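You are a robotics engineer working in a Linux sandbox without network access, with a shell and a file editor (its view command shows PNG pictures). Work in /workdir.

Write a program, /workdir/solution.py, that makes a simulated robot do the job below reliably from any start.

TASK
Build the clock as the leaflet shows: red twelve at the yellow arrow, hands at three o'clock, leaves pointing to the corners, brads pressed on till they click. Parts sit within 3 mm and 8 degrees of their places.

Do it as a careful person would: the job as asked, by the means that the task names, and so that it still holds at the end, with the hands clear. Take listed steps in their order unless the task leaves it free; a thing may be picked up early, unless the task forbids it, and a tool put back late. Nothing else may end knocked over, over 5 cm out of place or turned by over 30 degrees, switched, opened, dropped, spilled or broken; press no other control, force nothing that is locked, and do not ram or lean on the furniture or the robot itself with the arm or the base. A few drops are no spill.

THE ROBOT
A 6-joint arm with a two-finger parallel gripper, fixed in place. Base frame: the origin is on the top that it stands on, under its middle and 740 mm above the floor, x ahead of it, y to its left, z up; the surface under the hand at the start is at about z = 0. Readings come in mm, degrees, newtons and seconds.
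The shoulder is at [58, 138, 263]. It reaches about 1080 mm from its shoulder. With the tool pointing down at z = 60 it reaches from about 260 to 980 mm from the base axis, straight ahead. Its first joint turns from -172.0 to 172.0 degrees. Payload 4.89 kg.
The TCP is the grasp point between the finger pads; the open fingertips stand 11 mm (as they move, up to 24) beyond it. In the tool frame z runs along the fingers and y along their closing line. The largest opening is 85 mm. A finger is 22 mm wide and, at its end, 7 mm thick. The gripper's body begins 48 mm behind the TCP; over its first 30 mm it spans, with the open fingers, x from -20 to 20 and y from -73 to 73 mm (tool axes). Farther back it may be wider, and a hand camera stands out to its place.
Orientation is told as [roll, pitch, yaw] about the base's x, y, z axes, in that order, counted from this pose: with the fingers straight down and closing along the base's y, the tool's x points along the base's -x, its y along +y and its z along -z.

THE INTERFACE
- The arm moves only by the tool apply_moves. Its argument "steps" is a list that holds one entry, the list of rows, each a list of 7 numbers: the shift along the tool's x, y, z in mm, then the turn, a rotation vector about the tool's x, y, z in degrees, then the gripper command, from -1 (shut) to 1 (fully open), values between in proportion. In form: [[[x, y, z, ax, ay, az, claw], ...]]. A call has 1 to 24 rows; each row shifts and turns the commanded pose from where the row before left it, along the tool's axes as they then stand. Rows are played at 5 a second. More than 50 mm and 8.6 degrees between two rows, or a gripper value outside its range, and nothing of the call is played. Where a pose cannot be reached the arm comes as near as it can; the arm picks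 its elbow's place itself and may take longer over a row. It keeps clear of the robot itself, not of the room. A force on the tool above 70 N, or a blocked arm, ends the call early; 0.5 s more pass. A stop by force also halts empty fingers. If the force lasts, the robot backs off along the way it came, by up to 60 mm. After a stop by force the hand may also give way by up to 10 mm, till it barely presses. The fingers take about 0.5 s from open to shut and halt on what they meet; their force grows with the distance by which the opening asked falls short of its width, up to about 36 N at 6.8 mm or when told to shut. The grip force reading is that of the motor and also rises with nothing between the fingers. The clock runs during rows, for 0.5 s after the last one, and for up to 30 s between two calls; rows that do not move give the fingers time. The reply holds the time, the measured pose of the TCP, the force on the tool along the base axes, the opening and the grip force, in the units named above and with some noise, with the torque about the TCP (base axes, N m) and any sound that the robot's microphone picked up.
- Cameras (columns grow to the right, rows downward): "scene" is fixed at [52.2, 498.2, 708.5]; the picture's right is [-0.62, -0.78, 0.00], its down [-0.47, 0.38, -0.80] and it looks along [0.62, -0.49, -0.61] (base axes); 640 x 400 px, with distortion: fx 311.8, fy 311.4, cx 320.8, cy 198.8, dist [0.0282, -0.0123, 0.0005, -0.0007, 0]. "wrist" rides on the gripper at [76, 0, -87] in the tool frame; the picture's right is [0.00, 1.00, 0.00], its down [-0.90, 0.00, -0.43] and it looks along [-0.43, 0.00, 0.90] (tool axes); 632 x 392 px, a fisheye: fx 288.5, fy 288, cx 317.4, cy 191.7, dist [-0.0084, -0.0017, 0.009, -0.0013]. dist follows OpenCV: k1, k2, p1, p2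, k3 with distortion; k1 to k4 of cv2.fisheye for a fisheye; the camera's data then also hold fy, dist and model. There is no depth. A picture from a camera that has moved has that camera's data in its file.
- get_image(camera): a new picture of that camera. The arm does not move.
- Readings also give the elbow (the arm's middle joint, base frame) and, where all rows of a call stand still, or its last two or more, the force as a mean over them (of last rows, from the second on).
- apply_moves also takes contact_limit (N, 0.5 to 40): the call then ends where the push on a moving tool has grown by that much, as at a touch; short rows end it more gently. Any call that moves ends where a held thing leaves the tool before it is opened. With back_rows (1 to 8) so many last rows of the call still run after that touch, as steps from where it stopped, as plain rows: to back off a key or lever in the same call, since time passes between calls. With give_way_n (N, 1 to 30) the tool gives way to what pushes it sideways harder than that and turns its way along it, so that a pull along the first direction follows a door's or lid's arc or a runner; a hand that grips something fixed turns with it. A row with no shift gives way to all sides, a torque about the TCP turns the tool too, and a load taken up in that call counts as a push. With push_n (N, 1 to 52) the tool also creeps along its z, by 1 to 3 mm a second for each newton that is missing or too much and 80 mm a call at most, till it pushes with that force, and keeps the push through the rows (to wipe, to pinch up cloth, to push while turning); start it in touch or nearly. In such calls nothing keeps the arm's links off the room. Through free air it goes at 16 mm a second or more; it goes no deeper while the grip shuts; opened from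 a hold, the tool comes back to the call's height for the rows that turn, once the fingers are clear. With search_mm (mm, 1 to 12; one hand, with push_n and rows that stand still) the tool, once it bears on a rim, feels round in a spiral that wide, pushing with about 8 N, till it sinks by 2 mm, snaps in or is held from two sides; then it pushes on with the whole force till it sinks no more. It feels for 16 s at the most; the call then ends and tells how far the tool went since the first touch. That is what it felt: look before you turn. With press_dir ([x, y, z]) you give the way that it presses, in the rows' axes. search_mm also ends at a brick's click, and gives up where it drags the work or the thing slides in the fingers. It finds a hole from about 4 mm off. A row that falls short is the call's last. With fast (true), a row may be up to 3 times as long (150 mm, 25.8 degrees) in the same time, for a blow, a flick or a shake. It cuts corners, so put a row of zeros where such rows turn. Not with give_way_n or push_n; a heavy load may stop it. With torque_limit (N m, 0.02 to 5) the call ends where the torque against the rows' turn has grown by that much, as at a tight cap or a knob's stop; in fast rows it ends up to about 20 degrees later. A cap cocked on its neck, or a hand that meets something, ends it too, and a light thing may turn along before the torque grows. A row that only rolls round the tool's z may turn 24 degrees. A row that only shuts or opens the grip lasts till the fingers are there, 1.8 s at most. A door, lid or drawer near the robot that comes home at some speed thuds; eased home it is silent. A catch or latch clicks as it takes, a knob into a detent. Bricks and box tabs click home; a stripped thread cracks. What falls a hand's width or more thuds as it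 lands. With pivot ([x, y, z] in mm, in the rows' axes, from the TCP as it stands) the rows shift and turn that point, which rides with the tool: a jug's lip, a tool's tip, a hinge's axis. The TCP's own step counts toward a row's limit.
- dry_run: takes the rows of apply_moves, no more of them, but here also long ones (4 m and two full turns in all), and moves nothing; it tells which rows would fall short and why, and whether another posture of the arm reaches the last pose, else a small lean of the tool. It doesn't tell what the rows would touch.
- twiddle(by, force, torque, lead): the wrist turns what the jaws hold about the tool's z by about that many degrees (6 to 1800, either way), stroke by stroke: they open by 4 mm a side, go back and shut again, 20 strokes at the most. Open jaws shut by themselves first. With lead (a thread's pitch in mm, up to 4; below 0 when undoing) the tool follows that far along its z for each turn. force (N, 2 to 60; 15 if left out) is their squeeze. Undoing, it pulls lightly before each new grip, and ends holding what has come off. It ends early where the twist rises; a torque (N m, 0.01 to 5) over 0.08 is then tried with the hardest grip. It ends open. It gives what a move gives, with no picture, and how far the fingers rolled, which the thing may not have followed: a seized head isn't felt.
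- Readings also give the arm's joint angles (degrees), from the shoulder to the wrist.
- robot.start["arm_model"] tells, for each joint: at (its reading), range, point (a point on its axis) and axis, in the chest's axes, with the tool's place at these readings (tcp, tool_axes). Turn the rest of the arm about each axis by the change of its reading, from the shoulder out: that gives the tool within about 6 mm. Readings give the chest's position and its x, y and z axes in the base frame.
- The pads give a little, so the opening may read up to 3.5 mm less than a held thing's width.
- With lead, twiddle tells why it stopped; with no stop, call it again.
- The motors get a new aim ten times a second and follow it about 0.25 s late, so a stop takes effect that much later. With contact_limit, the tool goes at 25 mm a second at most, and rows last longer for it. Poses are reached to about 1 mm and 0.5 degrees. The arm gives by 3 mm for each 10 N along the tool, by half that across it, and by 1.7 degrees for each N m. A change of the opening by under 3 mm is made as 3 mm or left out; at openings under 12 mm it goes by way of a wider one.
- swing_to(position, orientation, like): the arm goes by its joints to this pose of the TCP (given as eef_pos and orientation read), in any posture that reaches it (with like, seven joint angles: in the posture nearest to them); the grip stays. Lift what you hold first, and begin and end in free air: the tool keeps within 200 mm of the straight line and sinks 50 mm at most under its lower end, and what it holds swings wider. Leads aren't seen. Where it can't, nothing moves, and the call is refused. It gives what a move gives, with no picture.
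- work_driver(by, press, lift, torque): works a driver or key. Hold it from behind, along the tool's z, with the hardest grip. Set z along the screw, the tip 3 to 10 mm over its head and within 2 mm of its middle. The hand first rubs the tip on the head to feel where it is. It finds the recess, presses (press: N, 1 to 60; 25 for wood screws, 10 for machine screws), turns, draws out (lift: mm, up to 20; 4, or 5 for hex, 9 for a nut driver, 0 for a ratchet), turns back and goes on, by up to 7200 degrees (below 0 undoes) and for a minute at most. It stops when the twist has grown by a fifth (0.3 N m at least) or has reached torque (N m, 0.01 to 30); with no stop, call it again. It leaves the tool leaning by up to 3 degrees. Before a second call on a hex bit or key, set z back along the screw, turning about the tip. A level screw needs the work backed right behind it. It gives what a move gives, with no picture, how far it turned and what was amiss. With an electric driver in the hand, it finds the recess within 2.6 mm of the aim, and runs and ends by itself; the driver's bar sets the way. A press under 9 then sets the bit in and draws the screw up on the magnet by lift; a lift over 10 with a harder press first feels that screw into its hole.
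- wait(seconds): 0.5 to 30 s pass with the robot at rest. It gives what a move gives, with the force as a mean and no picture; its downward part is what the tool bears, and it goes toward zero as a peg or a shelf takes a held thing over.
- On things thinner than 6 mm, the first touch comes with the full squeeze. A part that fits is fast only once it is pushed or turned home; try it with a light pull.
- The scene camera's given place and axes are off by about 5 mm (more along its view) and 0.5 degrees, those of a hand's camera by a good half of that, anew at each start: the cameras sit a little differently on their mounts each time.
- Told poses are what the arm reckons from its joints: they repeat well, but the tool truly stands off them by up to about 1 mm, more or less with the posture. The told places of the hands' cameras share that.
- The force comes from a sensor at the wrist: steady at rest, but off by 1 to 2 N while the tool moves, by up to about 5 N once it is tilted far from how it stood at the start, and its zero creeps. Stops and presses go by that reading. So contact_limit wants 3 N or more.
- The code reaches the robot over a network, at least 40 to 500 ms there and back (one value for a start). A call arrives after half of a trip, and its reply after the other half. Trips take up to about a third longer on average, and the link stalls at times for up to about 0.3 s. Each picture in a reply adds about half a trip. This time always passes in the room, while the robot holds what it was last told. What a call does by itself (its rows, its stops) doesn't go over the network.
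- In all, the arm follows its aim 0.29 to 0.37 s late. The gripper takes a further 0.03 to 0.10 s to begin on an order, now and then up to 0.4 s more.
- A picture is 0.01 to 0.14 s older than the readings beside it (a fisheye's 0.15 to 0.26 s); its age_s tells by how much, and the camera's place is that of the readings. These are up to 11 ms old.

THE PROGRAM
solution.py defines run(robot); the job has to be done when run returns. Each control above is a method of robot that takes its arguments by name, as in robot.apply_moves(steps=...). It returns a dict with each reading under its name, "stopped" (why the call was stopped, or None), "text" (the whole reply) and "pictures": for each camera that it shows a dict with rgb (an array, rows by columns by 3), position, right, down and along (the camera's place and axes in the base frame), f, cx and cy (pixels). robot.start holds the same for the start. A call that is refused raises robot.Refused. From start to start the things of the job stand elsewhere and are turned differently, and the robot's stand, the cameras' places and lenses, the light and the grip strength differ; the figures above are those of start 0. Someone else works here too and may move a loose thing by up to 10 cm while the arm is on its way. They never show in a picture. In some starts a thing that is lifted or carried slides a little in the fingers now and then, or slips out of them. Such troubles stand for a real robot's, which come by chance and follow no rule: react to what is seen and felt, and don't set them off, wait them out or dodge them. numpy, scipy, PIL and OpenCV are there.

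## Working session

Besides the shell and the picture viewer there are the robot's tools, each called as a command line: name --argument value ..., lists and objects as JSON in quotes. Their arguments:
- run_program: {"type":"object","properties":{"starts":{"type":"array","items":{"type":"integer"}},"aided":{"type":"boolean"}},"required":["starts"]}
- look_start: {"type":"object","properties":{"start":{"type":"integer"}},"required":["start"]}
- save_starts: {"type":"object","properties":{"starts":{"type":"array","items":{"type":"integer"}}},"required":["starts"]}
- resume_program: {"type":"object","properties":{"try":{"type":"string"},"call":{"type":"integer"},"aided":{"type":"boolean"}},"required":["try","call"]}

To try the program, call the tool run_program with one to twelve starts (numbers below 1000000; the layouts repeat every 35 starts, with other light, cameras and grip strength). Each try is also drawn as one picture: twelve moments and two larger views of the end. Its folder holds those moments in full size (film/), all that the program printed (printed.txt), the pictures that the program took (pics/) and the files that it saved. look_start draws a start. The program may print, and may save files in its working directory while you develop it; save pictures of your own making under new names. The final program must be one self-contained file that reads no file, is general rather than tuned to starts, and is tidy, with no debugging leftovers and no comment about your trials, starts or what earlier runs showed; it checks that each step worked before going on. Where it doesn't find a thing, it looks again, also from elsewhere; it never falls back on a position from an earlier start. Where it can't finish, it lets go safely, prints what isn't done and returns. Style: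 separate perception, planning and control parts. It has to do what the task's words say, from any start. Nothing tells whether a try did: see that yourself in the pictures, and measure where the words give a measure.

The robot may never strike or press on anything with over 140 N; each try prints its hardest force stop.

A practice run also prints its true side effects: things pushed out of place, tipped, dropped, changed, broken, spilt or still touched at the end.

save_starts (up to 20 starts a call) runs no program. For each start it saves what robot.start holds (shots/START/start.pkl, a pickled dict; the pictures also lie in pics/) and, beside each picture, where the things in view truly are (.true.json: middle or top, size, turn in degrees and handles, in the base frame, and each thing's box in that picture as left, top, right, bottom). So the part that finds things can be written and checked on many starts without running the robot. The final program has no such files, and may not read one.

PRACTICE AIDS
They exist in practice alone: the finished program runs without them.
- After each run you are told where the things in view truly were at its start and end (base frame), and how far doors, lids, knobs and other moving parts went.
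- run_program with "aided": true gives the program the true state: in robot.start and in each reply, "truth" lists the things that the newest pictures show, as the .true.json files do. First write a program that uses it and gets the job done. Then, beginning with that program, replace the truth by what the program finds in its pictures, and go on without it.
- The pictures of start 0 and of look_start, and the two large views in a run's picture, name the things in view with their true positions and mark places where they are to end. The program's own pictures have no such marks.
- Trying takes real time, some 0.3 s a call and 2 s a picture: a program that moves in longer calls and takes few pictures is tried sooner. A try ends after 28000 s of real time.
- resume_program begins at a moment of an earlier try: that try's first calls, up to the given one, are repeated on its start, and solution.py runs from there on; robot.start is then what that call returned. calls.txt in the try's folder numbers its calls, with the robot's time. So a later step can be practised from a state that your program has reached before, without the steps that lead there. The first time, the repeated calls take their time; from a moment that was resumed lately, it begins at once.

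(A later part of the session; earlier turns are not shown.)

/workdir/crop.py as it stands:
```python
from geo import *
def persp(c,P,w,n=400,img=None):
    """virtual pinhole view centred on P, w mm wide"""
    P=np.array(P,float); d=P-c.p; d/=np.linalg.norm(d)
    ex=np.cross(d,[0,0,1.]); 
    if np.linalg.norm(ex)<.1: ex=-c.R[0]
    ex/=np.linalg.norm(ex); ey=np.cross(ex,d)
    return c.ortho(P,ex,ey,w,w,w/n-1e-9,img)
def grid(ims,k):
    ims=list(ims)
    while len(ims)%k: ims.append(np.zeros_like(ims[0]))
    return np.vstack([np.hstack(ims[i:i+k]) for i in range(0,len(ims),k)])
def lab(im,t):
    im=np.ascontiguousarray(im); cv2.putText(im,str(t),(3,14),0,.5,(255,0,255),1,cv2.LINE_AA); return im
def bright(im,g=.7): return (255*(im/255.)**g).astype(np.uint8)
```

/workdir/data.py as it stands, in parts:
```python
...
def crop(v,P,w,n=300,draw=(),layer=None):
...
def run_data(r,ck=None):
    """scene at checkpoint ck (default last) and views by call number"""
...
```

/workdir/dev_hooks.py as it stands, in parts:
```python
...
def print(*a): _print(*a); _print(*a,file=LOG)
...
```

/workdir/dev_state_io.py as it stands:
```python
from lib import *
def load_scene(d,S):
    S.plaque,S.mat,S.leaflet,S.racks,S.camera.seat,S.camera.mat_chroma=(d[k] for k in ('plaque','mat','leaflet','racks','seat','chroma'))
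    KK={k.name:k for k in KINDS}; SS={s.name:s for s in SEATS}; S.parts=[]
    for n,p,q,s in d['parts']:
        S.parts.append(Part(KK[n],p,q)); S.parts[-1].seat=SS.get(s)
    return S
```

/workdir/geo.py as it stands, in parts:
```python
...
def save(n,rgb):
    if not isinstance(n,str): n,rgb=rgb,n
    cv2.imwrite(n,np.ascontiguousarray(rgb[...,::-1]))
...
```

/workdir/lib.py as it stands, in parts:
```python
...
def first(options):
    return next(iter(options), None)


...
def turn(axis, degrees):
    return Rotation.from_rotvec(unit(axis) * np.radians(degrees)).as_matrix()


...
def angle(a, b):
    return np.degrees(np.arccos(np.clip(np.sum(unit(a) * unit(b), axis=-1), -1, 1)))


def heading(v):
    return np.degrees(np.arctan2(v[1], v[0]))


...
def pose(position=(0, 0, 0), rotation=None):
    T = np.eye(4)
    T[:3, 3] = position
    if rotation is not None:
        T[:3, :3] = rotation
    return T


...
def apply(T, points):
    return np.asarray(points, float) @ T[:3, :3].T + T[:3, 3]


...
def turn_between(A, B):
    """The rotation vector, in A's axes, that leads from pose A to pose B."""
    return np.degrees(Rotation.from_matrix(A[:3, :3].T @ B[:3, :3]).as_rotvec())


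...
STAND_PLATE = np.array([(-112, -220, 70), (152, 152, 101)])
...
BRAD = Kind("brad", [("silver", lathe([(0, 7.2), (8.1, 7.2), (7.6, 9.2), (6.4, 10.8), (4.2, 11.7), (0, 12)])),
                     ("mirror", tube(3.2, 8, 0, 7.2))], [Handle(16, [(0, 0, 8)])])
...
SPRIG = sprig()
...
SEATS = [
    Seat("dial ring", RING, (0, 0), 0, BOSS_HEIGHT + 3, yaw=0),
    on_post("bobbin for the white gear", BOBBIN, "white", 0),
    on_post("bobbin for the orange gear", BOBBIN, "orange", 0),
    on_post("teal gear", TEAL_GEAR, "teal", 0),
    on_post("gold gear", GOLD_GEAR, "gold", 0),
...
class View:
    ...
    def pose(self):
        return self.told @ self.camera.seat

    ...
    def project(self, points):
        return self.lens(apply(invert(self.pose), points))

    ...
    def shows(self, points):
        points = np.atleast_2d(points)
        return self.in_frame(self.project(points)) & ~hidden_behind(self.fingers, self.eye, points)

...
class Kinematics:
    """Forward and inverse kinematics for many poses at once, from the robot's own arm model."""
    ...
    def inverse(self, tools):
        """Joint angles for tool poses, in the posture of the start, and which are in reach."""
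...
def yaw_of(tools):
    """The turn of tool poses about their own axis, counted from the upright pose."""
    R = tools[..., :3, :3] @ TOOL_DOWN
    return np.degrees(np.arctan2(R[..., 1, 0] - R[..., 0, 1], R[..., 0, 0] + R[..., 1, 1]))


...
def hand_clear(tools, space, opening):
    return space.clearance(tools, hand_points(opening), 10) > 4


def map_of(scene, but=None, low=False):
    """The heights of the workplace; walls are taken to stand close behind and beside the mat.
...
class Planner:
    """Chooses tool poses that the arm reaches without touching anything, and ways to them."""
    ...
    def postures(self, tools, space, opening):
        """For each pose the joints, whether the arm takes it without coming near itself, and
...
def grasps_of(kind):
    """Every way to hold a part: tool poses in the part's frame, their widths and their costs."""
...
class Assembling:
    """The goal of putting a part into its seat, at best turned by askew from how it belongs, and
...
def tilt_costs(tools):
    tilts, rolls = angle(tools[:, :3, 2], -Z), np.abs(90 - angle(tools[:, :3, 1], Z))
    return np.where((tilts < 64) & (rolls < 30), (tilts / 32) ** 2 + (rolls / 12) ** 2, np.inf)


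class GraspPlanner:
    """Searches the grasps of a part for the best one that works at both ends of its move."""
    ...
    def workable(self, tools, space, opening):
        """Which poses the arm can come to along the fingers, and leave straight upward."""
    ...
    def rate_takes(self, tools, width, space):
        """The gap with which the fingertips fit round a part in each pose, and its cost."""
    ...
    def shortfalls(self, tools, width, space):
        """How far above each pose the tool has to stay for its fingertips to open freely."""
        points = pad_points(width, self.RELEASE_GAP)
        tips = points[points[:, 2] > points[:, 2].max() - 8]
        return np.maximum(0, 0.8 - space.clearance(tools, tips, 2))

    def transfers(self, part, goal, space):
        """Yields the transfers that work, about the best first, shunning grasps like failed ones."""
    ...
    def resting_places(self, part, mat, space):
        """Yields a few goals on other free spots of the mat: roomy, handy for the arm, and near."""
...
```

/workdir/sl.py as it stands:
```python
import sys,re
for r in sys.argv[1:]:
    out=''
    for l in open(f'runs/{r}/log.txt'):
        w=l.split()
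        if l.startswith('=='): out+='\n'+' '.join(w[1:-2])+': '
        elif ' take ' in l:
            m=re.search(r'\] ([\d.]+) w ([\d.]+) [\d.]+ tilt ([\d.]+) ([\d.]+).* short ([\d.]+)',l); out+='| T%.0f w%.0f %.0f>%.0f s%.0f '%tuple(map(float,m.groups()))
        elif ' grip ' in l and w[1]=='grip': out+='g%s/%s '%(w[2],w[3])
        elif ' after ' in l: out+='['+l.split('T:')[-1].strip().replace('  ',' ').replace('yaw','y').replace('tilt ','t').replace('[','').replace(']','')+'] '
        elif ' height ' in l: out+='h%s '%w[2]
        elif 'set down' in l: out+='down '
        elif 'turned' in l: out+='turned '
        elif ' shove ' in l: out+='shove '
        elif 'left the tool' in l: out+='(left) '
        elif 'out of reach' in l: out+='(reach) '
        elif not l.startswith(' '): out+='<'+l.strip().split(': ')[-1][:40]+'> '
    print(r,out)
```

```bash
cd /workdir && python3 sl.py 046_start15 046_start21 | awk '{n=gsub(/\|/,"|"); m=gsub(/ h[0-9]/,"&"); if (n>1||m>1||/</||/^0/) print}' | cut -c1-1500; awk '/minute hand t=/,/brad of the gold/' runs/046_start15/log.txt | cut -c1-170 | head -60
```

```text
046_start15 
#100 bobbin for the white gear: | T0 w16 0>0 s0 <the part does not seem to lie as it did> | T0 w16 0>0 s0 g15.6/19.8 [-0.5 0.3 -0.7 y+0.0 t1/1] h2.34 
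#293 brad of the teal gear: | T0 w16 0>0 s0 g16.0/19.1 [none] h3.56 [none] h5.01 h3.41 [none] h6.76 h6.26 h4.26 h1.66 <the part is not in its seat> <there is no way to grip the part> | T0 w16 0>0 s0 g15.6/19.7 [none] h1.71 
#378 brad of the gold gear: | T0 w16 0>0 s0 g16.0/19.9 [none] h2.63 [none] h1.03 
#474 brad of the hands: | T0 w16 0>0 s0 g20.8/0.0 <the jaws did not close on the part as pl> | T0 w16 0>0 s0 g14.8/19.9 [none] h9.06 h8.66 h7.46 h6.26 h5.96 [none] h4.95 h4.95 [none] h3.72 h3.62 h3.42 [none] h4.52 h4.52 [none] h2.7 [none] h3.72 h3.72 down <the part did not go into its seat> | T0 w16 0>0 s0 g14.8/19.7 [none] h9.1 h9.1 [none] h4.25 h4.25 [none] h4.1 h4.0 h3.8 h3.6 [none] h4.55 h4.55 [none] h3.4 [none] h5.91 h5.91 down <the part did not go into its seat> | T0 w16 0>0 s0 g14.8/20.1 [none] h9.05 h9.05 [none] h4.92 h4.92 [none] h4.32 h4.22 [none] h4.89 h4.89 [none] h3.18 [none] h6.1 h6.1 down <the part did not go into its seat> | T0 w16 0>0 s0 g14.8/20.0 [none] h9.21 h9.11 [none] h4.33 h4.33 [none] h4.35 h4.35 [none] h4.88 h4.88 [none] h3.27 [none] h6.23 h6.13 down <the part did not go into its seat> | T0 w16 0>0 s0 g14.8/19.6 [none] h9.16 h9.16 [none] h4.6 h4.6 [none] h4.39 h4.19 [none] h4.73 h4.73 [none] h3.39 [none] h5.93 h5.93 down <the part did not go into its seat> | T0 w16 0>0 s0 g15.2/19.4 [none] h9.07 h8.97 [none] h4.6 h4.6 [none] h4.13 h4.13 [none] h4.83 h4.83 [none] h3.12 [none] h5.94 h5.94 down <the part did not go into its seat> | T0 w16 0>0 s0 g14.8/20.0 [none] h9.26 h9.16 [none] h4.27 h4.27 [none] h4.09 h3.99 h3.79 h3.49 [none] h4.45 h4.45 [none] h3.65 h3.55 [none] h4.57 h4.57 down <the part did not go into its seat> | T0 w16 0>0 s0 g14.8/19.8 [none] h9.05 h8.95 [none] h4.77 h4.77 [none] h4.44 h4.44 [none] h4.52 h4.52 [none] h3.68 h3.58 [none] h4.62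 
046_start21 
#241 hour hand: | T0 w14 0>0 s0 g13.2/33.7 [-0.4 0.3 -0.2 y-0.5 t0/0] h21.11 h1.11 
#417 blue flower: | T0 w35 18>18 s0 g34.0/33.2 down <the part did not go into its seat> | T56 w35 26>30 s0 g34.8/33.4 [0.4 0.9 0.7 y+0.0 t0/0] h1.51 
#457 upper red flower: | T0 w35 18>18 s0 g34.4/33.1 [1.3 0.7 0.1 y+0.0 t0/0] h10.71 h1.71 
#501 lower red flower: | T179 w35 48>60 s0 g35.2/32.8 down | T54 w35 30>24 s0 g34.0/33.3 [1.1 0. 1.6 y+0.0 t1/0] h3.04 
#550 upper leaves: <there is no way to grip the part> <there is no way to grip the part> | T91 w44 8>6 s0 g35.6/5.4 down | T90 w43 42>48 s6 g32.4/3.1 [-0.  0.8 1.6 y-0.1 t1/0] h7.19 | T0 w16 0>0 s0 g13.2/8.1 turned 
#644 lower leaves: | T0 w40 18>18 s0 g31.6/4.3 [1.3 0.4 1.5 y-0.4 t0/0] down <the part did not go into its seat> | T0 w44 18>18 s0 g36.0/5.4 [0.4 0.3 1.2 y-0.1 t2/0] [ 0. -0.1 1.2 y+1.0 t2/0] h6.62 | T0 w44 18>18 s0 (left) g35.6/6.0 [-0.1 1.  3.1 y-1.0 t1/0] [-0.3 1.5 2.7 y-1.3 t1/0] h2.65 | T0 w44 18>18 s0 g35.2/6.9 [0.3 1.1 1.4 y-0.2 t0/0] down <the part did not go into its seat> | T0 w44 18>18 s0 g36.4/6.5 [-0.2 -0.3 1.8 y+0.4 t1/0] [-0.4 -0.4 2.1 y+1.5 t1/1] h13.46 [ 1.7 -0.1 0.7 y+0.1 t3/0] h12.68 [ 1. -0.  1.1 y-0.5 t5/0] h13.01 [ 0.1 -0.2 0.8 y-2.1 t6/5] down <the part did not go into its seat> | T90 w43 60>30 s3 g29.6/1.0 <the part has slipped out of the fingers> | T90 w43 60>30 s3 g32.8/3.0 [-0.7 0.6 3.1 y-1.9 t3/0] down <the part did not go into its seat> | T90 w43 60>30 s3 g33.2/4.3 [-0.9 0.2 2.5 y+0.5 t2/0] down <the part did not go into its seat> | T90 w43 60>30 s8 (left) (left) (left) g32.0/6.2 (left) <the part has slipped out of the fingers> | T89 w43 60>30 s3 g32.8/2.0 [-0.6 0.9 3.2 y-3.9 t5/0] down <the part did not go into its seat> | T90 w43 60>30 s8 g32.4/2.4 [-0.8 -0.8 1.8 y+1.5 t2/1] down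 <the part did not go into its seat> | T90 w43 60>30 s4 (left) g32.8/2.3 [ 0.1 -0.2 1.2 y+1.2 t1/0] down <the part did not go into its seat> | T90 w43 60>30 s8 (left) g32.4/2.5 [ 0.6 -0.9 0.6 y+1.5 t1/0] down <the part did not go into its seat> | T90 w43 60>30 s3 g32.8/3.0 [-0.5 0.5 2.8 y-2.5 t3/0] down <the part did not go into its seat> | T93 w43 63>30 s8 g32.8/1.9 [ 0
== #273 minute hand t=413 cpu=100
    273 take minute hand [615.02 269.15   7.23] 0.0 w 14 5.5 tilt 0.0 0.01 tip [0. 0. 2.] short 0.0
    277 measure 1.56 [-0.41 -1.34 -2.15] 0.22
    277 measured [ 0.38 -0.01  0.77] [ 0.    0.   -0.14] T:[-0.7 -0.5 -0.3] yaw-0.1 tilt 0/0
    279 grip 13.2 19.9 [-0.09 -0.29 -0.41]
    284 plaque 0.76 [ 0.09 -0.1  -0.39]
    287 plaque 0.76 [-0.18 -0.1   0.26]
    287 before T:[-1.5  2.1 -0.1] yaw-5.1 tilt 1/0
    287 in hand 0.42 0.48 [0.53 0.25 0.  ] -6.29 [ 2.23  0.23 -0.92] [ 0.4  -7.2  -7.22]
    287 after  T:[-0.2 -0.6 -0.1] yaw+1.2 tilt 1/0
    288 above [0.19 0.52]
    289 height 1.66 1.6 [ 1.2 -1.4  0.8]
    292 plaque 0.73 [0.12 0.1  0.05]
    292 on seat 1.01 [-0.09  0.52 -1.12] [-0.01 -0.01  1.51]
    292 seated T:[ 0.5 -0.3  0.3] yaw-0.6 tilt 7/0 T:[ 0.8 -0.2 -0.8] yaw+0.9 tilt 7/0
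== #293 brad of the teal gear t=446 cpu=102
    293 take brad [643.59  34.68   7.82] 0.0 w 16 5.5 tilt 0.0 0.01 tip [0.  0.  1.5] short 0.0
    297 measure 1.23 [ 1.02 -0.07 -2.49] 0.0
    297 measured [-0.23  0.31  0.18] [0. 0. 0.] T:none
    299 grip 16.0 19.1 [-0.57 -0.04 -0.16]
    303 plaque 0.74 [-0.16  0.39  0.04]
    306 plaque 0.71 [-0.03 -0.03 -0.08]
    306 before T:none
    306 in hand 0.31 0.33 [-0.09  0.1   0.  ] 0.0 [ 0.5   0.08 -0.35] [ 0.   -2.46 -0.01]
    306 after  T:none
    308 above [-0.01 -0.55]
    309 height 3.56 1.6 [ 0.4 -0.1  0.5]
    313 plaque 0.73 [0.37 0.18 0.19]
    313 before T:none
    313 in hand 0.32 0.33 [0.29 0.07 0.  ] -0.0 [0.59 0.07 0.07] [ 0.   -3.1  -0.01]
    313 after  T:none
    314 above [ 0.32 -0.16]
    315 height 5.01 1.6 [ 0.7 -0.2  0.2]
    316 height 3.41 1.6 [-1.3 -1.5  0.5]
    320 plaque 0.71 [ 0.    0.01 -0.05]
    320 before T:none
    320 in hand 0.37 0.37 [-0.18  0.06  0.  ] 0.0 [ 0.03  0.07 -0.3 ] [-0.   -0.14 -0.  ]
    320 after  T:none
    323 above [-1.09  0.72]
    324 height 6.76 1.6 [0.3 0.  0.6]
    325 height 6.26 1.6 [0.6 0.  0.8]
    326 height 4.26 1.6 [-2.8 -1.3  8.5]
    327 height 1.66 1.6 [-1.   0.   8.2]
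    330 plaque 0.75 [-0.1  -0.03 -0.15]
    330 on seat 0.15 [0.13 0.34 0.39] [   0.     -0.01 -135.02]
    337 plaque 0.67 [-0.18 -0.26  0.25]
    337 on seat 0.13 [0.09 0.44 9.11] [   0.     -0.01 -135.06]
    337 seated T:none T:none
brad of the teal gear: the part is not in its seat
brad of the teal gear: there is no way to grip the part
    349 take brad [564.02 -35.44   7.95] 0.0 w 16 5.5 tilt 0.0 0.01 tip [0.  0.  1.5] short 0.0
    355 measure 1.07 [ 1.71 -0.66 -2.89] 0.0
    355 measured [ 0.23 -0.21  0.05] [0. 0. 0.] T:none
    358 grip 15.6 19.7 [0.19 0.52 0.44]
    362 plaque 0.74 [ 0.25  0.11 -0.13]
    365 plaque 0.71 [-0.02  0.07  0.03]
    365 before T:none
    365 in hand 0.3 0.33 [0.67 0.01 0.  ] -0.0 [ 0.51 -0.    0.78] [-0.  -2.5  0. ]
    365 after  T:none
    366 above [ 0.24 -0.16]
```

```bash
cd /workdir && awk '/brad of the hands t=/,0' runs/046_start15/log.txt | cut -c1-170 | head -36;  cat > t.py <<'E'
import lib; lib.note=lambda *a:None
from data import *
S,V=run_data('046_start15',474); N=[n for n in V.numbers if 474<=n<540]; print(N)
for p in S.parts:
    if p.kind is BRAD: print(p.pose[:3,3],p.tilt,p.quality,p.seat and p.seat.name)
ims=[]
for n in [n for n in V.numbers if n in(306,313,320,330,334,337)]:
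    ims.append(lab(crop(V[n],apply(S.plaque,(-95.4,-58,22)),70,300),str(n)))
for n in N[:10]:
    v=V[n]; ims.append(lab(crop(v,apply(v.tool,(0,0,25 if v.opening<20 else 55)),90,300),str(n)))
save('v/a.png',grid(ims,4))
E
python3 t.py
```

```text
== #474 brad of the hands t=688 cpu=120
    474 take brad [526.95  85.93  31.58] 0.0 w 16 2.5 tilt 0.0 0.01 tip [2.   3.46 3.5 ] short 0.0
    478 measure 1.24 [ 0.01 -0.01 -0.01] 0.0
    478 measured [ 0.04 -0.03 -0.  ] [-0.  0. -0.] T:none
    479 grip 20.8 0.0 [ 0.34 -0.28 -7.48]
brad of the hands: the jaws did not close on the part as planned
    488 take brad [527.08  86.05  31.44] 0.0 w 16 2.5 tilt 0.0 0.01 tip [0.  4.  3.5] short 0.0
    493 measure 1.29 [-0.   -0.03  0.02] 0.0
    493 measured [ 0.01 -0.1  -0.  ] [ 0. -0. -0.] T:none
    495 grip 14.8 19.9 [ 0.55 -0.18 -0.02]
    499 plaque 0.78 [ 0.07 -0.23 -0.02]
    502 plaque 0.79 [0.01 0.   0.12]
    502 before T:none
    502 in hand 0.35 0.35 [0.71 0.07 0.  ] -0.0 [0.03 0.07 0.44] [-0.    1.37 -0.01]
    502 after  T:none
    503 above [ 0.49 -0.29]
    504 height 9.06 1.6 [0.4 0.6 1.5]
    505 height 8.66 1.6 [0.4 1.  0.7]
    506 height 7.46 1.6 [0.8 0.7 1. ]
    507 height 6.26 1.6 [0.5 0.8 1.1]
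    508 height 5.96 1.6 [0.9 0.6 1.5]
    512 plaque 0.79 [ 0.01  0.09 -0.16]
    512 before T:none
    512 in hand 0.36 0.36 [2.1  0.01 0.  ] -0.0 [-0.55 -0.01  2.54] [-0.    4.28 -0.03]
    512 after  T:none
    514 above [ 0.08 -0.45]
    515 height 4.95 1.6 [0.3 0.5 2.2]
    516 height 4.95 1.6 [0.4 0.6 2.1]
    520 plaque 0.79 [ 0.2  -0.04  0.28]
    520 before T:none
    520 in hand 0.33 0.36 [ 0.6  -0.01  0.  ] -0.0 [-0.74 -0.03  0.64] [0.   4.09 0.02]
    520 after  T:none
    523 above [0.28 0.71]
    524 height 3.72 1.6 [0.7 0.7 1. ]
    525 height 3.62 1.6 [-1.5  1.   6.6]
    526 height 3.42 1.6 [-3.7  0.9 12.6]
[478, 485, 488, 493, 499, 502, 512, 520, 530, 537]
[486.2    1.08  41.77] 0.00016150319537693874 1.0282584965613284 brad of the gold gear
[443.65  16.89  54.22] 0.00016150093865833294 1.0145002499113274 brad of the white gear
[526.95  85.93  31.58] 0.00016206414022627367 1.226074882440757 None
[558.57  84.34  41.22] 0.0001615956937048821 1.0066327470700247 brad of the teal gear
[516.3   48.27  54.77] 0.0001615979491002318 0.9743307845599611 brad of the orange gear
```

View /workdir/v/a.png

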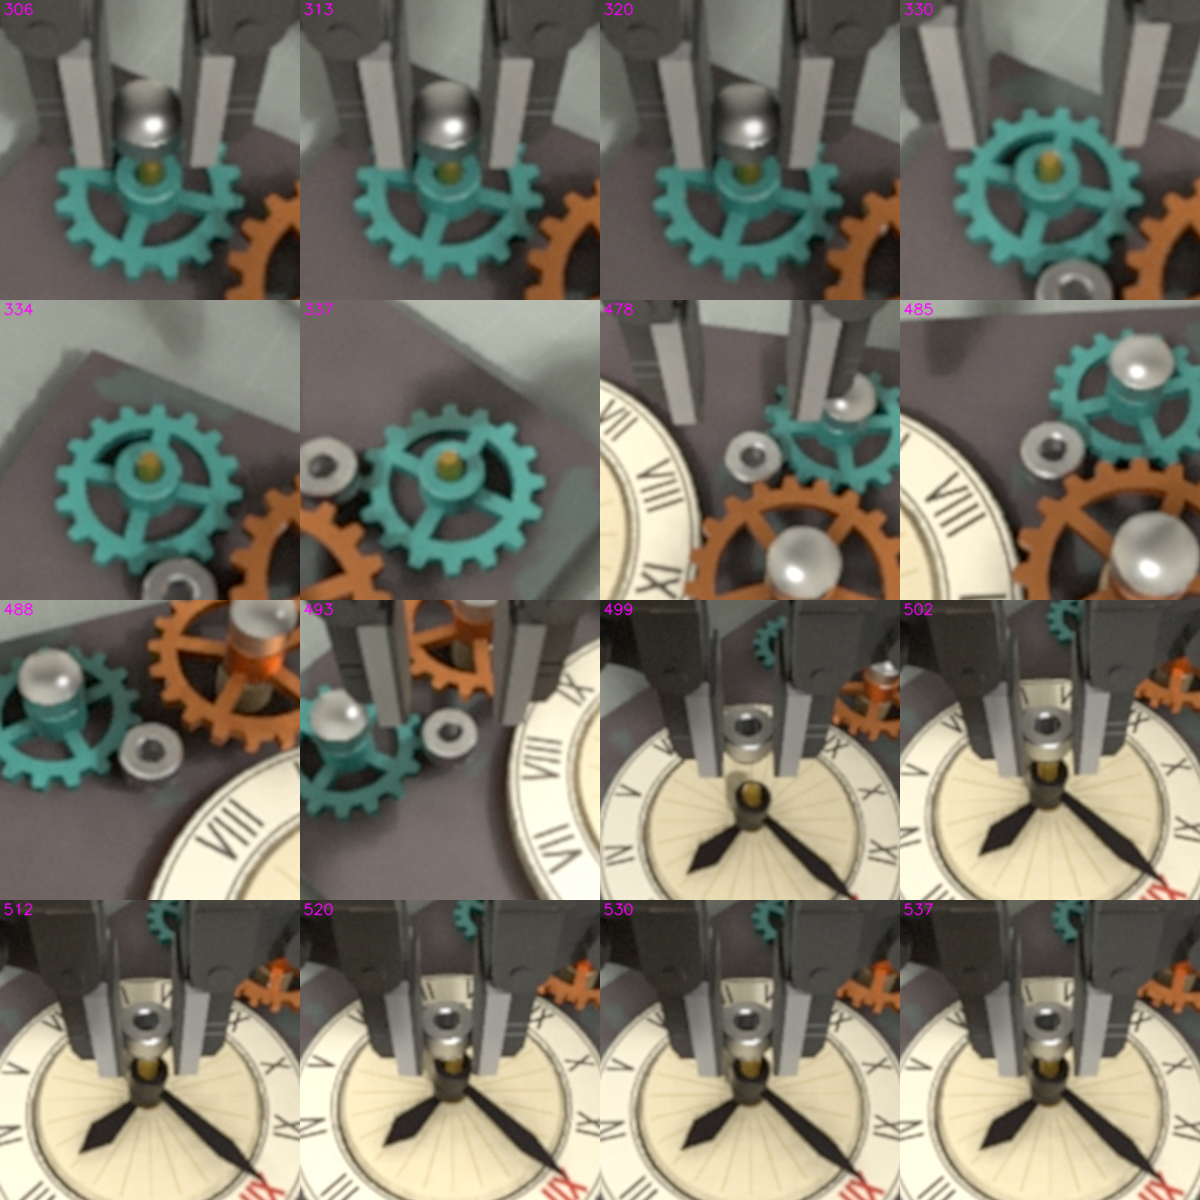

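```bash
cd /workdir && awk '/upper leaves t=/,0' runs/046_start21/log.txt | cut -c1-170 | head -100
```

```text
== #550 upper leaves t=778 cpu=122
upper leaves: there is no way to grip the part
upper leaves: there is no way to grip the part
    576 take leaf sprig [ 142.9  -324.69   16.42] 91.42 w 44.44 5.5 tilt 8.17 6.0 tip [ 4.9  11.37  6.67] short 0.0
    580 measure 1.14 [ 0.02 -0.28  0.51] 2.31
    580 gap 0.82
    580 measured [ 0.76 -1.09 -0.29] [-0.02  2.27 -0.43] T:[ 0.7 -0.3 -0.7] yaw+7.1 tilt 90/89
    585 grip 35.6 5.4 [0.52 0.97 0.13]
    590 set down [585.57 169.23  19.5 ] 90.0
    599 take leaf sprig [585.68 170.1   16.96] 89.78 w 42.78 5.5 tilt 41.83 48.03 tip [ 5.2  10.13  2.71] short 6.37
    603 measure 1.27 [ 0.08  0.05 -0.26] 0.73
    603 gap 0.56
    603 measured [ 0.23  0.2  -0.77] [ 0.71  0.12 -0.14] T:[ 0.9  0.4 -1.2] yaw+1.2 tilt 90/90
    608 grip 32.4 3.1 [-0.62  0.57 -0.12]
    613 plaque 0.76 [0.21 0.09 0.55]
    616 plaque 0.76 [ 0.26 -0.25  0.25]
    616 before T:[-1.8  1.  -0.3] yaw+15.7 tilt 1/0
    616 in hand 0.58 0.6 [-0.47 -2.13 -0.  ] 15.84 [-0.65 -2.14  0.82] [ 0.34  2.7  15.65]
    616 after  T:[-0.   0.8  1.6] yaw-0.1 tilt 1/0
    616 line up 60.99 60.99 7.03
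    618 above [-0.43 -0.47]
    619 height 7.19 7.03 [0.9 0.7 2.1]
    622 plaque 0.77 [-0.28  0.08  0.  ]
    622 on seat 1.4 [0.99 0.04 1.1 ] [ 0.03  0.02 62.99]
    630 plaque 0.58 [-0.81  0.19  0.06]
    630 on seat 1.44 [ 0.49 -0.15  0.4 ] [ 0.03  0.02 63.82]
    630 seated T:[-0.1 -0.  -1.8] yaw-1.0 tilt 0/0 T:[13.2  7.2 -1.4] yaw+62.9 tilt 0/0
    630 take leaf sprig [ 372.77 -121.37   29.82] 0.0 w 16.0 5.5 tilt 0.0 0.03 tip [-0.   -7.5   2.02] short 0.0
    636 measure 1.51 [-0.02  0.06 -0.22] 0.08
    636 measured [-0.04  0.11 -0.38] [0.  0.  0.4] T:[-0.  -0.  -1.4] yaw-0.5 tilt 0/0
    639 grip 13.2 8.1 [-0.34 -0.23 -0.2 ]
    640 turned sprig 63.41 0.0 [0.0, 0.6, 0.2]
    643 plaque 0.79 [-0.03 -0.06 -0.48]
    643 on seat 1.42 [0.08 0.28 1.16] [0.02 0.03 0.42]
    643 seated T:[-0.1  0.  -2.1] yaw-0.6 tilt 0/0 T:[ 0.1  0.3 -0.9] yaw-0.2 tilt 0/0
== #644 lower leaves t=942 cpu=150
    644 take leaf sprig [ 137.3  -228.55   27.12] 0.0 w 40.12 5.5 tilt 18.0 17.99 tip [ 2.95 10.88  4.01] short 0.22
    648 measure 1.45 [ 0.1  -0.13  0.27] 0.2
    648 measured [ 0.35 -0.75 -1.12] [ 0.11  0.   -0.34] T:[0.4 1.1 0. ] yaw+0.1 tilt 0/0
    652 grip 31.6 4.3 [-0.1   0.25 -0.5 ]
    656 plaque 0.62 [0.67 0.21 0.19]
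    659 plaque 0.56 [-0.26  0.03  0.19]
    659 before T:[ 2.  -0.2  1.7] yaw+0.6 tilt 0/0
    659 in hand 0.52 0.52 [-0.95 -0.81  0.  ] 1.04 [-0.06 -0.78 -1.86] [-0.02 -2.68  0.97]
    659 after  T:[1.3 0.4 1.5] yaw-0.4 tilt 0/0
    660 set down [266.62 -15.9   28.44] 0.22
lower leaves: the part did not go into its seat
    669 take leaf sprig [266.87 -15.84  29.65] 0.0 w 44.44 5.5 tilt 18.0 18.01 tip [ 1.56 12.2   4.21] short 0.02
    674 measure 1.42 [ 0.03  0.08 -0.28] 0.2
    674 measured [ 0.18  0.23 -0.39] [0.3  0.   0.93] T:[-0.1  0.9 -1.3] yaw+0.9 tilt 0/0
    679 grip 36.0 5.4 [ 0.34 -0.06  0.06]
    683 plaque 0.69 [-0.1   0.37  0.01]
    686 plaque 0.76 [ 0.41 -0.05  0.02]
    686 before T:[ 0.1 -1.   1.3] yaw+2.9 tilt 2/0
    686 in hand 0.51 0.52 [ 1.05 -0.47  0.  ] 2.93 [-0.03 -0.51  0.76] [-0.   -0.    2.48]
    686 stem 0.95 [-0.07 -0.71  0.  ]
    686 after  T:[0.4 0.3 1.2] yaw-0.1 tilt 2/0
    686 line up 107.9 92.9 0.0
    689 plaque 0.75 [-0.45 -0.14 -0.25]
    689 before T:[ 0.4 -0.   1.1] yaw+0.3 tilt 2/0
    689 in hand 0.51 0.5 [-0.22  0.43  0.  ] -0.67 [-0.11  0.4  -0.08] [ 0.   -0.03 -0.81]
    689 stem 0.96 [-0.31 -0.44 -0.03]
    689 after  T:[ 0.  -0.1  1.2] yaw+1.0 tilt 2/0
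    689 line up 92.87 92.87 0.0
    692 above [0.56 0.37]
    693 height 6.62 1.6 [-0.9  2.7  1. ]
    696 plaque 0.65 [-0.02 -0.19 -0.16]
    696 on seat 1.33 [0.31 0.63 0.13] [-0.01  0.04 94.45]
    703 plaque 0.61 [-0.48  0.04  0.18]
    703 on seat 1.39 [0.46 0.3  0.66] [-0.01  0.04 95.51]
    703 seated T:[-0.6  1.1 -1.8] yaw+0.5 tilt 0/0 T:[ 15.7 -12.   -1.1] yaw+96.0 tilt 0/0
    703 take leaf sprig [266.74 -15.18  29.76] 0.0 w 44.44 5.5 tilt 18.0 18.01 tip [ 1.56 12.2   4.21] short 0.02
    707 measure 1.47 [0.12 0.06 0.13] 0.04
    707 measured [ 0.39  0.21 -0.72] [ 0.14  0.   -0.42] T:[-1.   0.9 -1. ] yaw+0.1 tilt 0/0
   #712  [274.4, -27.5, 53.9] F [0.7, 0.4, 0.9] op 38.4 2.6 {'stopped in row 4': 'the held thing left the tool; the commanded pose is now the measured one'}
    713 grip 35.6 6.0 [-0.19  0.27 -0.65]
    717 plaque 0.65 [-0.17  0.58  0.09]
    720 plaque 0.67 [0.32 0.29 0.  ]
    720 before T:[-0.2  1.7  3. ] yaw+2.0 tilt 1/0
    720 in hand 0.55 0.55 [-0.58  0.52  0.  ] 3.01 [ 0.27  0.54 -1.89] [-0.07 -2.55  3.13]
    720 after  T:[-0.1  1.   3.1] yaw-1.0 tilt 1/0
    720 line up 108.0 93.0 0.77
    723 plaque 0.68 [ 0.06 -0.3   0.18]
    723 before T:[-0.4  1.7  2.6] yaw-1.0 tilt 1/0
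    723 in hand 0.54 0.54 [0.04 0.15 0.  ] 0.24 [ 0.29  0.14 -0.54] [-0.   -1.3   0.29]
    723 after  T:[-0.3  1.5  2.7] yaw-1.3 tilt 1/0
    723 line up 93.44 93.44 0.77
    726 above [0.2  0.19]
    727 height 2.65 1.6 [0.9 0.6 0.6]
    730 plaque 0.68 [-0.16 -0.27 -0.  ]
    730 on seat 1.44 [0.33 0.36 1.89] [-0.01  0.04 94.34]
    738 plaque 0.67 [-0.18  0.14 -0.34]
    738 on seat 1.4 [0.68 0.23 0.83] [-0.01  0.04 94.  ]
    738 seated T:[-0.2  1.4 -1.9] yaw+0.2 tilt 0/0 T:[ 15.9 -11.9  -1.1] yaw+94.2 tilt 0/0
    738 take leaf sprig [266.76 -14.46  29.87] 0.0 w 44.44 5.5 tilt 18.0 18.01 tip [ 1.56 12.2   4.21] short 0.02
    743 measure 1.48 [ 0.09 -0.03  0.06] 0.06
    743 measured [ 0.32 -0.11 -0.88] [ 0.07  0.   -0.21] T:[-0.5  1.5 -1. ] yaw-0.1 tilt 0/0
    747 grip 35.2 6.9 [0.57 0.42 0.59]
    751 plaque 0.66 [ 0.1   0.4  -0.01]
    751 before T:[-0.1  1.6  1.3] yaw+3.0 tilt 0/0
```

```bash
cd /workdir && cat src/g_kinematics.py; cat > t.py <<'E'
import lib; lib.note=lambda *a:None
from data import *
import collections
S,V=run_data('046_start21',644); P=Planner(Kinematics(V.C[644]['start'])); G=GraspPlanner(P)
part=[p for p in S.parts if p.kind is SPRIG and p.seat is None][0]; seat=SEATS[-1]
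space=map_of(S,part); gs,ws,cs=grasps_of(SPRIG); home=S.plaque@seat.pose
print(home, part.pose)
for askew in (0,30,60,90,-30,-60):
  H=home@pose(rotation=turn(Z,askew)); tools=(H@gs).astype(float); ok=np.isfinite(tilt_costs(tools)); 
  out=[]
  for w in sorted(set(ws)):
    k=np.flatnonzero(ok&(ws==w))
    if not len(k): continue
    k=k[::max(1,len(k)//600)]
    sh=G.shortfalls(tools[k],w,space); k2=k[sh<8.4]; T=tools[k2].copy(); T[:,2,3]+=sh[sh<8.4]
    if not len(k2): out.append((round(w),len(k),0)); continue
    hc=hand_clear(T,space,w+7); j,r,c=P.postures(T,space,w+7); wk=G.workable(T,space,w+7)
    out.append((round(w),len(k),len(k2),int(hc.sum()),int(P.kinematics.inverse(T)[1].sum()),int(r.sum()),int((r&c).sum()),int(wk.sum())))
  print(askew,out)
E
OMP_NUM_THREADS=1 python3 t.py
```

```text
class Kinematics:
    """Forward and inverse kinematics for many poses at once, from the robot's own arm model."""

    MARGIN = np.array([5, 5, 4.8, 5, 5, 7])
    WRIST = 242.0    # how far behind the TCP the last two axes meet

    def __init__(self, start):
        model = start["arm_model"]
        chest = pose(start["chest position"], np.array(start["chest axes"]).T)
        self.used = np.flatnonzero(np.linalg.norm(model["axis"], axis=1) > 0.5)
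        self.axes = unit(np.array(model["axis"])[self.used]) @ chest[:3, :3].T
        self.points = apply(chest, np.array(model["point"])[self.used])
        self.home = np.array(model["at"])[self.used]
        self.limits = np.array(model["range"])[self.used]
        self.tool = chest @ pose(model["tcp"], np.array(model["tool_axes"]).T)

    def forward(self, joints):
        """Tool poses, and a point on and the direction of each joint's axis."""
        T = np.tile(np.eye(4), (len(joints), 1, 1))
        points, axes = [], []
        for axis, point, change in zip(self.axes, self.points, (joints - self.home).T):
            points.append(T[:, :3, :3] @ point + T[:, :3, 3])
            axes.append(T[:, :3, :3] @ axis)
            step = np.tile(np.eye(4), (len(joints), 1, 1))
            step[:, :3, :3] = Rotation.from_rotvec(np.radians(change)[:, None] * axis).as_matrix()
            step[:, :3, 3] = point - step[:, :3, :3] @ point
            T = T @ step
        return T @ self.tool, np.stack(points, axis=1), np.stack(axes, axis=1)

    def twists(self, tools):
        """About how far the last joint is turned in these tool poses."""
        wrists = tools[..., :3, 3] - self.WRIST * tools[..., :3, 2] - self.points[0]
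        aside = (self.tool[:3, 3] - self.points[0]) @ self.axes[1]
        bearings = np.arctan2(wrists[..., 1], wrists[..., 0]) - np.arcsin(
            np.clip(aside / np.linalg.norm(wrists[..., :2], axis=-1), -1, 1))
        return wrap(np.degrees(bearings) - yaw_of(tools))

    def inverse(self, tools):
        """Joint angles for tool poses, in the posture of the start, and which are in reach."""
        joints = np.tile(self.home, (len(tools), 1))
        offset, at_home = (tools[:, :3, 3] - self.points[0]).T, self.tool[:3, 3] - self.points[0]
        swing = heading(offset) - heading(at_home)
        joints[:, 0] += swing
        joints[:, -1] += wrap(swing - yaw_of(tools) + yaw_of(self.tool))
        low, high = self.limits[:, 0] + self.MARGIN, self.limits[:, 1] - self.MARGIN
        lever = 250.0
        for _ in range(24):
            now, points, axes = self.forward(joints)
            twist = Rotation.from_matrix(tools[:, :3, :3] @ now[:, :3, :3].transpose(0, 2, 1))
            error = np.hstack([tools[:, :3, 3] - now[:, :3, 3], lever * twist.as_rotvec()])
            if np.abs(error).max() < 0.2:
                break
            J = np.concatenate([np.cross(axes, now[:, None, :3, 3] - points), lever * axes], axis=2)
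            step = np.degrees(np.linalg.solve(J @ J.transpose(0, 2, 1) + 60 * np.eye(6),
                                              J @ error[..., None])[..., 0])
            joints += step / np.maximum(1, np.abs(step).max(axis=1, keepdims=True) / 20)
            joints[:, :-1] = np.clip(joints[:, :-1], low[:-1], high[:-1])
        joints[:, -1] = wrap(joints[:, -1])
        in_range = (joints[:, -1] > low[-1]) & (joints[:, -1] < high[-1])
        return joints, in_range & (np.abs(error).max(axis=1) < 1)


def yaw_of(tools):
    """The turn of tool poses about their own axis, counted from the upright pose."""
    R = tools[..., :3, :3] @ TOOL_DOWN
    return np.degrees(np.arctan2(R[..., 1, 0] - R[..., 0, 1], R[..., 0, 0] + R[..., 1, 1]))


def tool_pose(position, yaw, direction=-Z):
    """A tool that points in a direction and is turned by yaw about it."""
    return pose(position, turn_onto(-Z, direction) @ turn(Z, yaw) @ TOOL_DOWN)
[[ -0.04  -1.     0.   266.51]
 [  1.    -0.04  -0.   -16.14]
 [  0.     0.     1.    29.02]
 [  0.     0.     0.     1.  ]] [[  -0.7    -0.71   -0.    137.3 ]
 [   0.71   -0.7     0.   -228.55]
 [  -0.     -0.      1.     27.12]
 [   0.      0.      0.      1.  ]]
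0 [(16, 222, 174, 160, 38, 38, 30, 30), (40, 676, 620, 370, 131, 131, 93, 93), (43, 728, 644, 457, 102, 102, 69, 67), (44, 732, 650, 530, 97, 96, 52, 52)]
30 [(16, 222, 174, 166, 42, 42, 18, 18), (40, 676, 620, 432, 155, 155, 85, 76), (43, 728, 643, 456, 99, 99, 49, 41), (44, 732, 650, 429, 96, 96, 64, 64)]
60 [(16, 222, 174, 166, 16, 16, 8, 4), (40, 676, 618, 392, 155, 155, 73, 73), (43, 728, 644, 370, 148, 148, 64, 64), (44, 732, 650, 357, 152, 152, 112, 112)]
90 [(16, 222, 174, 166, 8, 8, 0, 0), (40, 676, 310, 173, 53, 53, 34, 34), (43, 728, 335, 173, 93, 93, 50, 45), (44, 732, 556, 271, 202, 202, 105, 105)]
-30 [(16, 222, 174, 166, 21, 21, 16, 16), (40, 676, 620, 398, 144, 144, 69, 69), (43, 728, 643, 492, 137, 137, 92, 67), (44, 732, 650, 467, 147, 144, 91, 91)]
-60 [(16, 222, 174, 166, 13, 13, 9, 9), (40, 676, 620, 395, 159, 154, 67, 67), (43, 728, 644, 403, 186, 186, 95, 82), (44, 732, 650, 339, 208, 208, 106, 106)]
```

```bash
cd /workdir && awk '/upper leaves t=/,0' runs/046_start21/log.txt | cut -c1-150 | sed -n '101,260p' | grep -v "plaque\|measure\|gap\|before"
```

```text
    751 in hand 0.54 0.55 [-0.32  0.3   0.  ] 3.16 [-0.02  0.24 -0.11] [-0.05 -1.98  3.2 ]
    751 after  T:[0.3 1.1 1.4] yaw-0.2 tilt 0/0
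    752 set down [266.44 -13.7   29.06] 0.21
lower leaves: the part did not go into its seat
    762 take leaf sprig [266.24 -14.57  29.69] 0.0 w 44.44 4.0 tilt 18.0 18.01 tip [ 1.56 12.2   4.21] short 0.02
    771 grip 36.4 6.5 [-0.19  0.42 -0.07]
    778 in hand 0.51 0.52 [ 0.78 -0.66 -0.  ] 2.5 [-0.   -0.71  0.64] [ 0.03 -0.75  1.8 ]
    778 stem 0.97 [-0.07 -0.71  0.  ]
    778 after  T:[-0.2 -0.3  1.8] yaw+0.4 tilt 1/0
    778 line up 107.59 92.59 0.0
    781 in hand 0.54 0.54 [-0.42  0.46  0.  ] -0.83 [ 0.13  0.45 -0.29] [ 0.01 -0.98 -1.09]
    781 stem 0.97 [-0.05 -0.47  0.  ]
    781 after  T:[-0.4 -0.4  2.1] yaw+1.5 tilt 1/1
    781 line up 91.55 91.55 0.0
    782 above [-0.04  0.47]
    783 height 13.46 1.6 [1.  0.5 1.2]
    787 in hand 0.42 0.49 [1.74 0.61 0.  ] 1.33 [0.74 0.9  1.24] [-0.03 -2.71  1.93]
    787 stem 0.98 [ 0.44 -0.78  0.08]
    787 after  T:[ 1.7 -0.1  0.7] yaw+0.1 tilt 3/0
    787 line up 92.87 92.87 0.22
    790 above [ 0.21 -0.07]
    791 height 12.68 1.6 [0.8 0.4 1.1]
    798 in hand 0.39 0.45 [-0.29  0.91  0.  ] 1.66 [ 0.76  1.13 -0.21] [-0.06 -4.34  1.81]
    798 stem 0.98 [ 0.67 -1.05  0.11]
    798 after  T:[ 1.  -0.   1.1] yaw-0.5 tilt 5/0
    798 line up 94.52 94.52 1.25
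    801 above [ 0.19 -0.61]
    802 height 13.01 1.6 [0.4 0.4 1.1]
    809 in hand 0.37 0.46 [ 0.81  1.   -0.  ] 6.51 [-0.15  1.93  0.31] [-0.27 -5.39  1.53]
    809 stem 0.98 [-0.44 -1.59 -0.03]
    809 after  T:[ 0.1 -0.2  0.8] yaw-2.1 tilt 6/5
    813 set down [544.57 187.95  17.64] 72.52
lower leaves: the part did not go into its seat
    822 take leaf sprig [547.15 187.98  16.93] 89.56 w 42.78 5.5 tilt 59.58 30.0 tip [ 3.19 11.2   3.41] short 2.92
    831 grip 29.6 1.0 [ 0.07 -0.24 -0.57]
lower leaves: the part has slipped out of the fingers
    846 take leaf sprig [542.98 191.84  17.04] 90.27 w 42.78 5.5 tilt 60.28 30.0 tip [ 3.19 11.2   3.41] short 2.92
    855 grip 32.8 3.0 [ 0.54 -0.41 -0.02]
    863 in hand 0.4 0.41 [-0.44  1.62  1.43] 11.2 [-0.49  1.74  1.28] [-0.18 -1.54  7.69]
    863 stem 0.94 [-0.17 -0.65 -0.16]
    863 after  T:[-0.7  0.6  3.1] yaw-1.9 tilt 3/0
    867 set down [572.12 160.37  18.62] 89.93
lower leaves: the part did not go into its seat
    876 take leaf sprig [571.11 161.02  17.56] 89.86 w 42.78 5.5 tilt 59.91 30.0 tip [ 3.19 11.2   3.41] short 2.92
    886 grip 33.2 4.3 [ 0.26 -1.08 -0.63]
    894 in hand 0.46 0.45 [-0.97  1.7   0.32] 8.45 [-0.34  1.35 -0.06] [-0.05 -0.58  6.27]
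    894 stem 0.97 [-0.17 -0.67 -0.17]
    894 after  T:[-0.9  0.2  2.5] yaw+0.5 tilt 2/0
    898 set down [566.39 211.8   18.13] 89.96
lower leaves: the part did not go into its seat
    907 take leaf sprig [564.49 211.93  17.26] 89.84 w 42.78 5.5 tilt 59.9 30.0 tip [ 1.9  11.89 -2.06] short 8.38
    917 grip 32.0 6.2 [ 0.54  0.29 -0.58]
lower leaves: the part has slipped out of the fingers
    931 take leaf sprig [561.34 215.45  17.14] 89.48 w 42.78 5.5 tilt 59.53 30.0 tip [ 3.19 11.2   3.41] short 2.92
    940 grip 32.8 2.0 [ 0.   -0.13 -1.11]
    948 in hand 0.4 0.4 [-0.21  1.44  1.21] 12.39 [-0.37  1.44  1.  ] [-0.07 -0.29 10.26]
    948 stem 0.96 [-0.17 -0.65 -0.16]
    948 after  T:[-0.6  0.9  3.2] yaw-3.9 tilt 5/0
    952 set down [583.58 171.54  17.07] 90.04
lower leaves: the part did not go into its seat
    961 take leaf sprig [581.63 171.77  17.13] 90.01 w 42.78 5.5 tilt 60.07 30.0 tip [ 1.9  11.89 -2.06] short 8.38
    970 grip 32.4 2.4 [-0.19 -0.39 -0.4 ]
    978 in hand 0.45 0.46 [-0.63  2.16  0.85] 10.29 [-0.22  1.73  0.78] [-0.03 -1.39  8.57]
    978 stem 0.97 [-0.31 -0.19 -0.52]
    978 after  T:[-0.8 -0.8  1.8] yaw+1.5 tilt 2/1
    982 set down [606.76 125.96  16.84] 90.22
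lower leaves: the part did not go into its seat
    991 take leaf sprig [605.7  125.99  17.44] 89.66 w 42.78 5.5 tilt 59.67 30.0 tip [ 3.63 10.97  2.54] short 3.79
    1002 grip 32.8 2.3 [ 0.8  -1.49 -0.79]
    1010 in hand 0.48 0.5 [0.46 1.66 0.14] 15.8 [0.05 1.61 0.55] [-0.07 -1.25 15.41]
    1010 stem 0.98 [-0.21  0.02 -0.34]
    1010 after  T:[ 0.1 -0.2  1.2] yaw+1.2 tilt 1/0
    1014 set down [560.56 170.42  16.73] 90.29
lower leaves: the part did not go into its seat
    1023 take leaf sprig [560.23 171.55  16.71] 90.12 w 42.78 5.5 tilt 60.14 30.0 tip [ 1.9  11.89 -2.06] short 8.38
    1033 grip 32.4 2.5 [ 0.6   1.   -0.52]
    1041 in hand 0.44 0.45 [ 0.37  1.83 -0.61] 15.35 [-0.04  1.79 -0.25] [-0.17 -1.05 14.98]
    1041 stem 0.97 [-0.27  0.25 -0.53]
    1041 after  T:[ 0.6 -0.9  0.6] yaw+1.5 tilt 1/0
    1045 set down [554.18 224.7   14.34] 89.9
lower leaves: the part did not go into its seat
    1054 take leaf sprig [553.36 225.09  17.  ] 89.9 w 42.78 5.5 tilt 59.92 30.0 tip [ 3.19 11.2   3.41] short 2.92
    1062 grip 32.8 3.0 [ 0.44 -0.1  -0.08]
    1070 in hand 0.39 0.41 [-0.34  1.35  1.4 ] 11.71 [-0.45  1.32  1.27] [-0.34 -1.77  8.26]
    1070 stem 0.94 [-0.16 -0.65 -0.17]
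    1070 after  T:[-0.5  0.5  2.8] yaw-2.5 tilt 3/0
    1074 set down [573.14 180.45  16.69] 90.1
lower leaves: the part did not go into its seat
    1083 take leaf sprig [572.24 180.89  16.74] 92.68 w 42.78 5.5 tilt 62.72 30.0 tip [ 1.9  11.89 -2.06] short 8.38
    1092 grip 32.8 1.9 [-0.4  -0.25  0.31]
    1100 in hand 0.42 0.46 [0.1  1.94 0.32] 13.97 [-0.06  1.81  0.72] [-0.31 -2.23 12.61]
    1100 stem 0.95 [-0.18  0.23 -0.35]
    1100 after  T:[ 0.5 -0.1  0.6] yaw+1.1 tilt 1/0
```

```bash
cd /workdir && cat > t.py <<'E'
import lib; lib.note=lambda *a:None
from data import *
import collections
S,V=run_data('046_start21',550); P=Planner(Kinematics(V.C[550]['start'])); G=GraspPlanner(P)
print([(p.pose[:3,3],p.tilt) for p in S.parts if p.kind is SPRIG])
part=[p for p in S.parts if p.kind is SPRIG and p.tilt<5][0]
space=map_of(S,part); gs,ws,cs=grasps_of(SPRIG)
tools=(part.pose@gs).astype(float); ok=np.isfinite(tilt_costs(tools))
for w in sorted(set(ws)):
    k=np.flatnonzero(ok&(ws==w))
    if not len(k): continue
    gaps,c=G.rate_takes(tools[k],w,space); k2=k[np.isfinite(c)]; T=tools[k2]
    if not len(k2): print(w,len(k),0); continue
    hc=hand_clear(T,space,w+11); j,r,c=P.postures(T,space,w+11); wk=G.workable(T,space,w+11)
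    print(round(w),len(k),len(k2),'hand',hc.sum(),'ik',P.kinematics.inverse(T)[1].sum(),'self',r.sum(),'clear',(r&c).sum(),'work',wk.sum(), sorted(collections.Counter((round(angle(t[:3,2],-Z)),round(heading(t[:3,2])),round(yaw_of(t))) for t in T[wk]).items())[:12])
for seat in SEATS[-2:]:
  for sw in (0,30,60,90,105):
    t0=time.time(); t=first(G.transfers(part,Assembling(seat,S.plaque,sw),space)); print(seat.name,sw,t and (t.width,turn_between(S.plaque@seat.pose,t.goal)[2]),round(time.time()-t0,1))
for g in G.resting_places(part,S.mat,space):
    t0=time.time(); t=first(G.transfers(part,g,space)); print('rest',g.spot,t and (t.width,angle(t.goal[:3,2],Z)),round(time.time()-t0,1))
E
OMP_NUM_THREADS=1 python3 t.py; sed -n '/== #550/,/ 576 take/p' runs/046_start21/log.txt | head; grep -n "^5[5-7][0-9] " runs/046_start21/calls.txt | tr '\n' ' '
```

```text
[(array([ 137.02, -228.78,   26.57]), np.float64(0.00011459347208369784)), (array([ 142.45, -326.85,   14.13]), np.float64(105.22081204581399))]
16.0 222 0
40 676 28 hand 2 ik 6 self 6 clear 2 work 2 [((18, 93, -87), 1), ((18, 93, 93), 1)]
43 1456 14 hand 0 ik 0 self 0 clear 0 work 0 []
44.43561879924506 2196 0
upper leaves 0 (np.float64(40.11975168407981), np.float64(0.0)) 0.0
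upper leaves 30 (np.float64(40.11975168407981), np.float64(0.0)) 0.1
upper leaves 60 (np.float64(40.11975168407981), np.float64(0.0)) 0.1
upper leaves 90 (np.float64(40.11975168407981), np.float64(0.0)) 0.1
upper leaves 105 (np.float64(40.11975168407981), np.float64(0.0)) 0.1
lower leaves 0 None 0.1
lower leaves 30 None 0.1
lower leaves 60 None 0.1
lower leaves 90 None 0.1
lower leaves 105 (np.float64(40.11975168407981), np.float64(104.99998218920682)) 0.1
rest [565.66 176.98   8.  ] (np.float64(40.11975168407981), np.float64(78.00000002728723)) 0.1
rest [512.68 230.07   8.  ] (np.float64(40.11975168407981), np.float64(78.00000002728723)) 0.1
rest [618.63 123.89   8.  ] (np.float64(40.11975168407981), np.float64(78.00000002728723)) 0.1
== #550 upper leaves t=778 cpu=122
upper leaves: there is no way to grip the part
upper leaves: there is no way to grip the part
    576 take leaf sprig [ 142.9  -324.69   16.42] 91.42 w 44.44 5.5 tilt 8.17 6.0 tip [ 4.9  11.37  6.67] short 0.0
550:550 778.1 s apply_moves 551:551 780.1 s apply_moves 552:552 780.9 s dry_run 553:553 786.4 s apply_moves 554:554 787.7 s apply_moves 555:555 787.8 s get_image 556:556 788.1 s dry_run 557:557 793.4 s apply_moves 558:558 793.5 s get_image 559:559 800.9 s dry_run 560:560 802.2 s apply_moves 561:561 802.3 s get_image 562:562 802.6 s dry_run 563:563 807.9 s apply_moves 564:564 808.0 s get_image 565:565 813.2 s dry_run 566:566 814.5 s apply_moves 567:567 814.6 s get_image 568:568 814.9 s dry_run 569:569 820.4 s apply_moves 570:570 820.5 s get_image 571:571 825.0 s dry_run 572:572 826.7 s apply_moves 573:573 826.8 s get_image 574:574 827.1 s dry_run 575:575 831.6 s apply_moves 576:576 831.7 s get_image 577:577 836.1 s apply_moves 578:578 836.2 s dry_run 579:579 839.9 s apply_moves 
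```

```bash
cd /workdir && cat > t.py <<'E'
import lib; lib.note=lambda *a:None
from data import *
S,V=run_data('046_start21',550)
ims=[]
(x0,y0,z0),(x1,y1,z1)=STAND_PLATE
E=np.vstack([np.linspace((x0,y0,z),(x1,y0,z),120) for z in (z0,z1)]+[np.linspace((x1,y0,z),(x1,y1,z),160) for z in (z0,z1)])
for n in (555,558,561,564):
    v=V[n]; im=bright(v.rgb).copy(); im=cv2.resize(im,None,fx=1,fy=1)
    for p in v.project(E)[v.shows(E)]: cv2.circle(im,tuple(int(x) for x in p),0,(255,0,255),-1)
    ims.append(lab(im,str(n)))
save('v/a.png',grid(ims,2))
E
OMP_NUM_THREADS=1 python3 t.py
```

```text
(no output)
```

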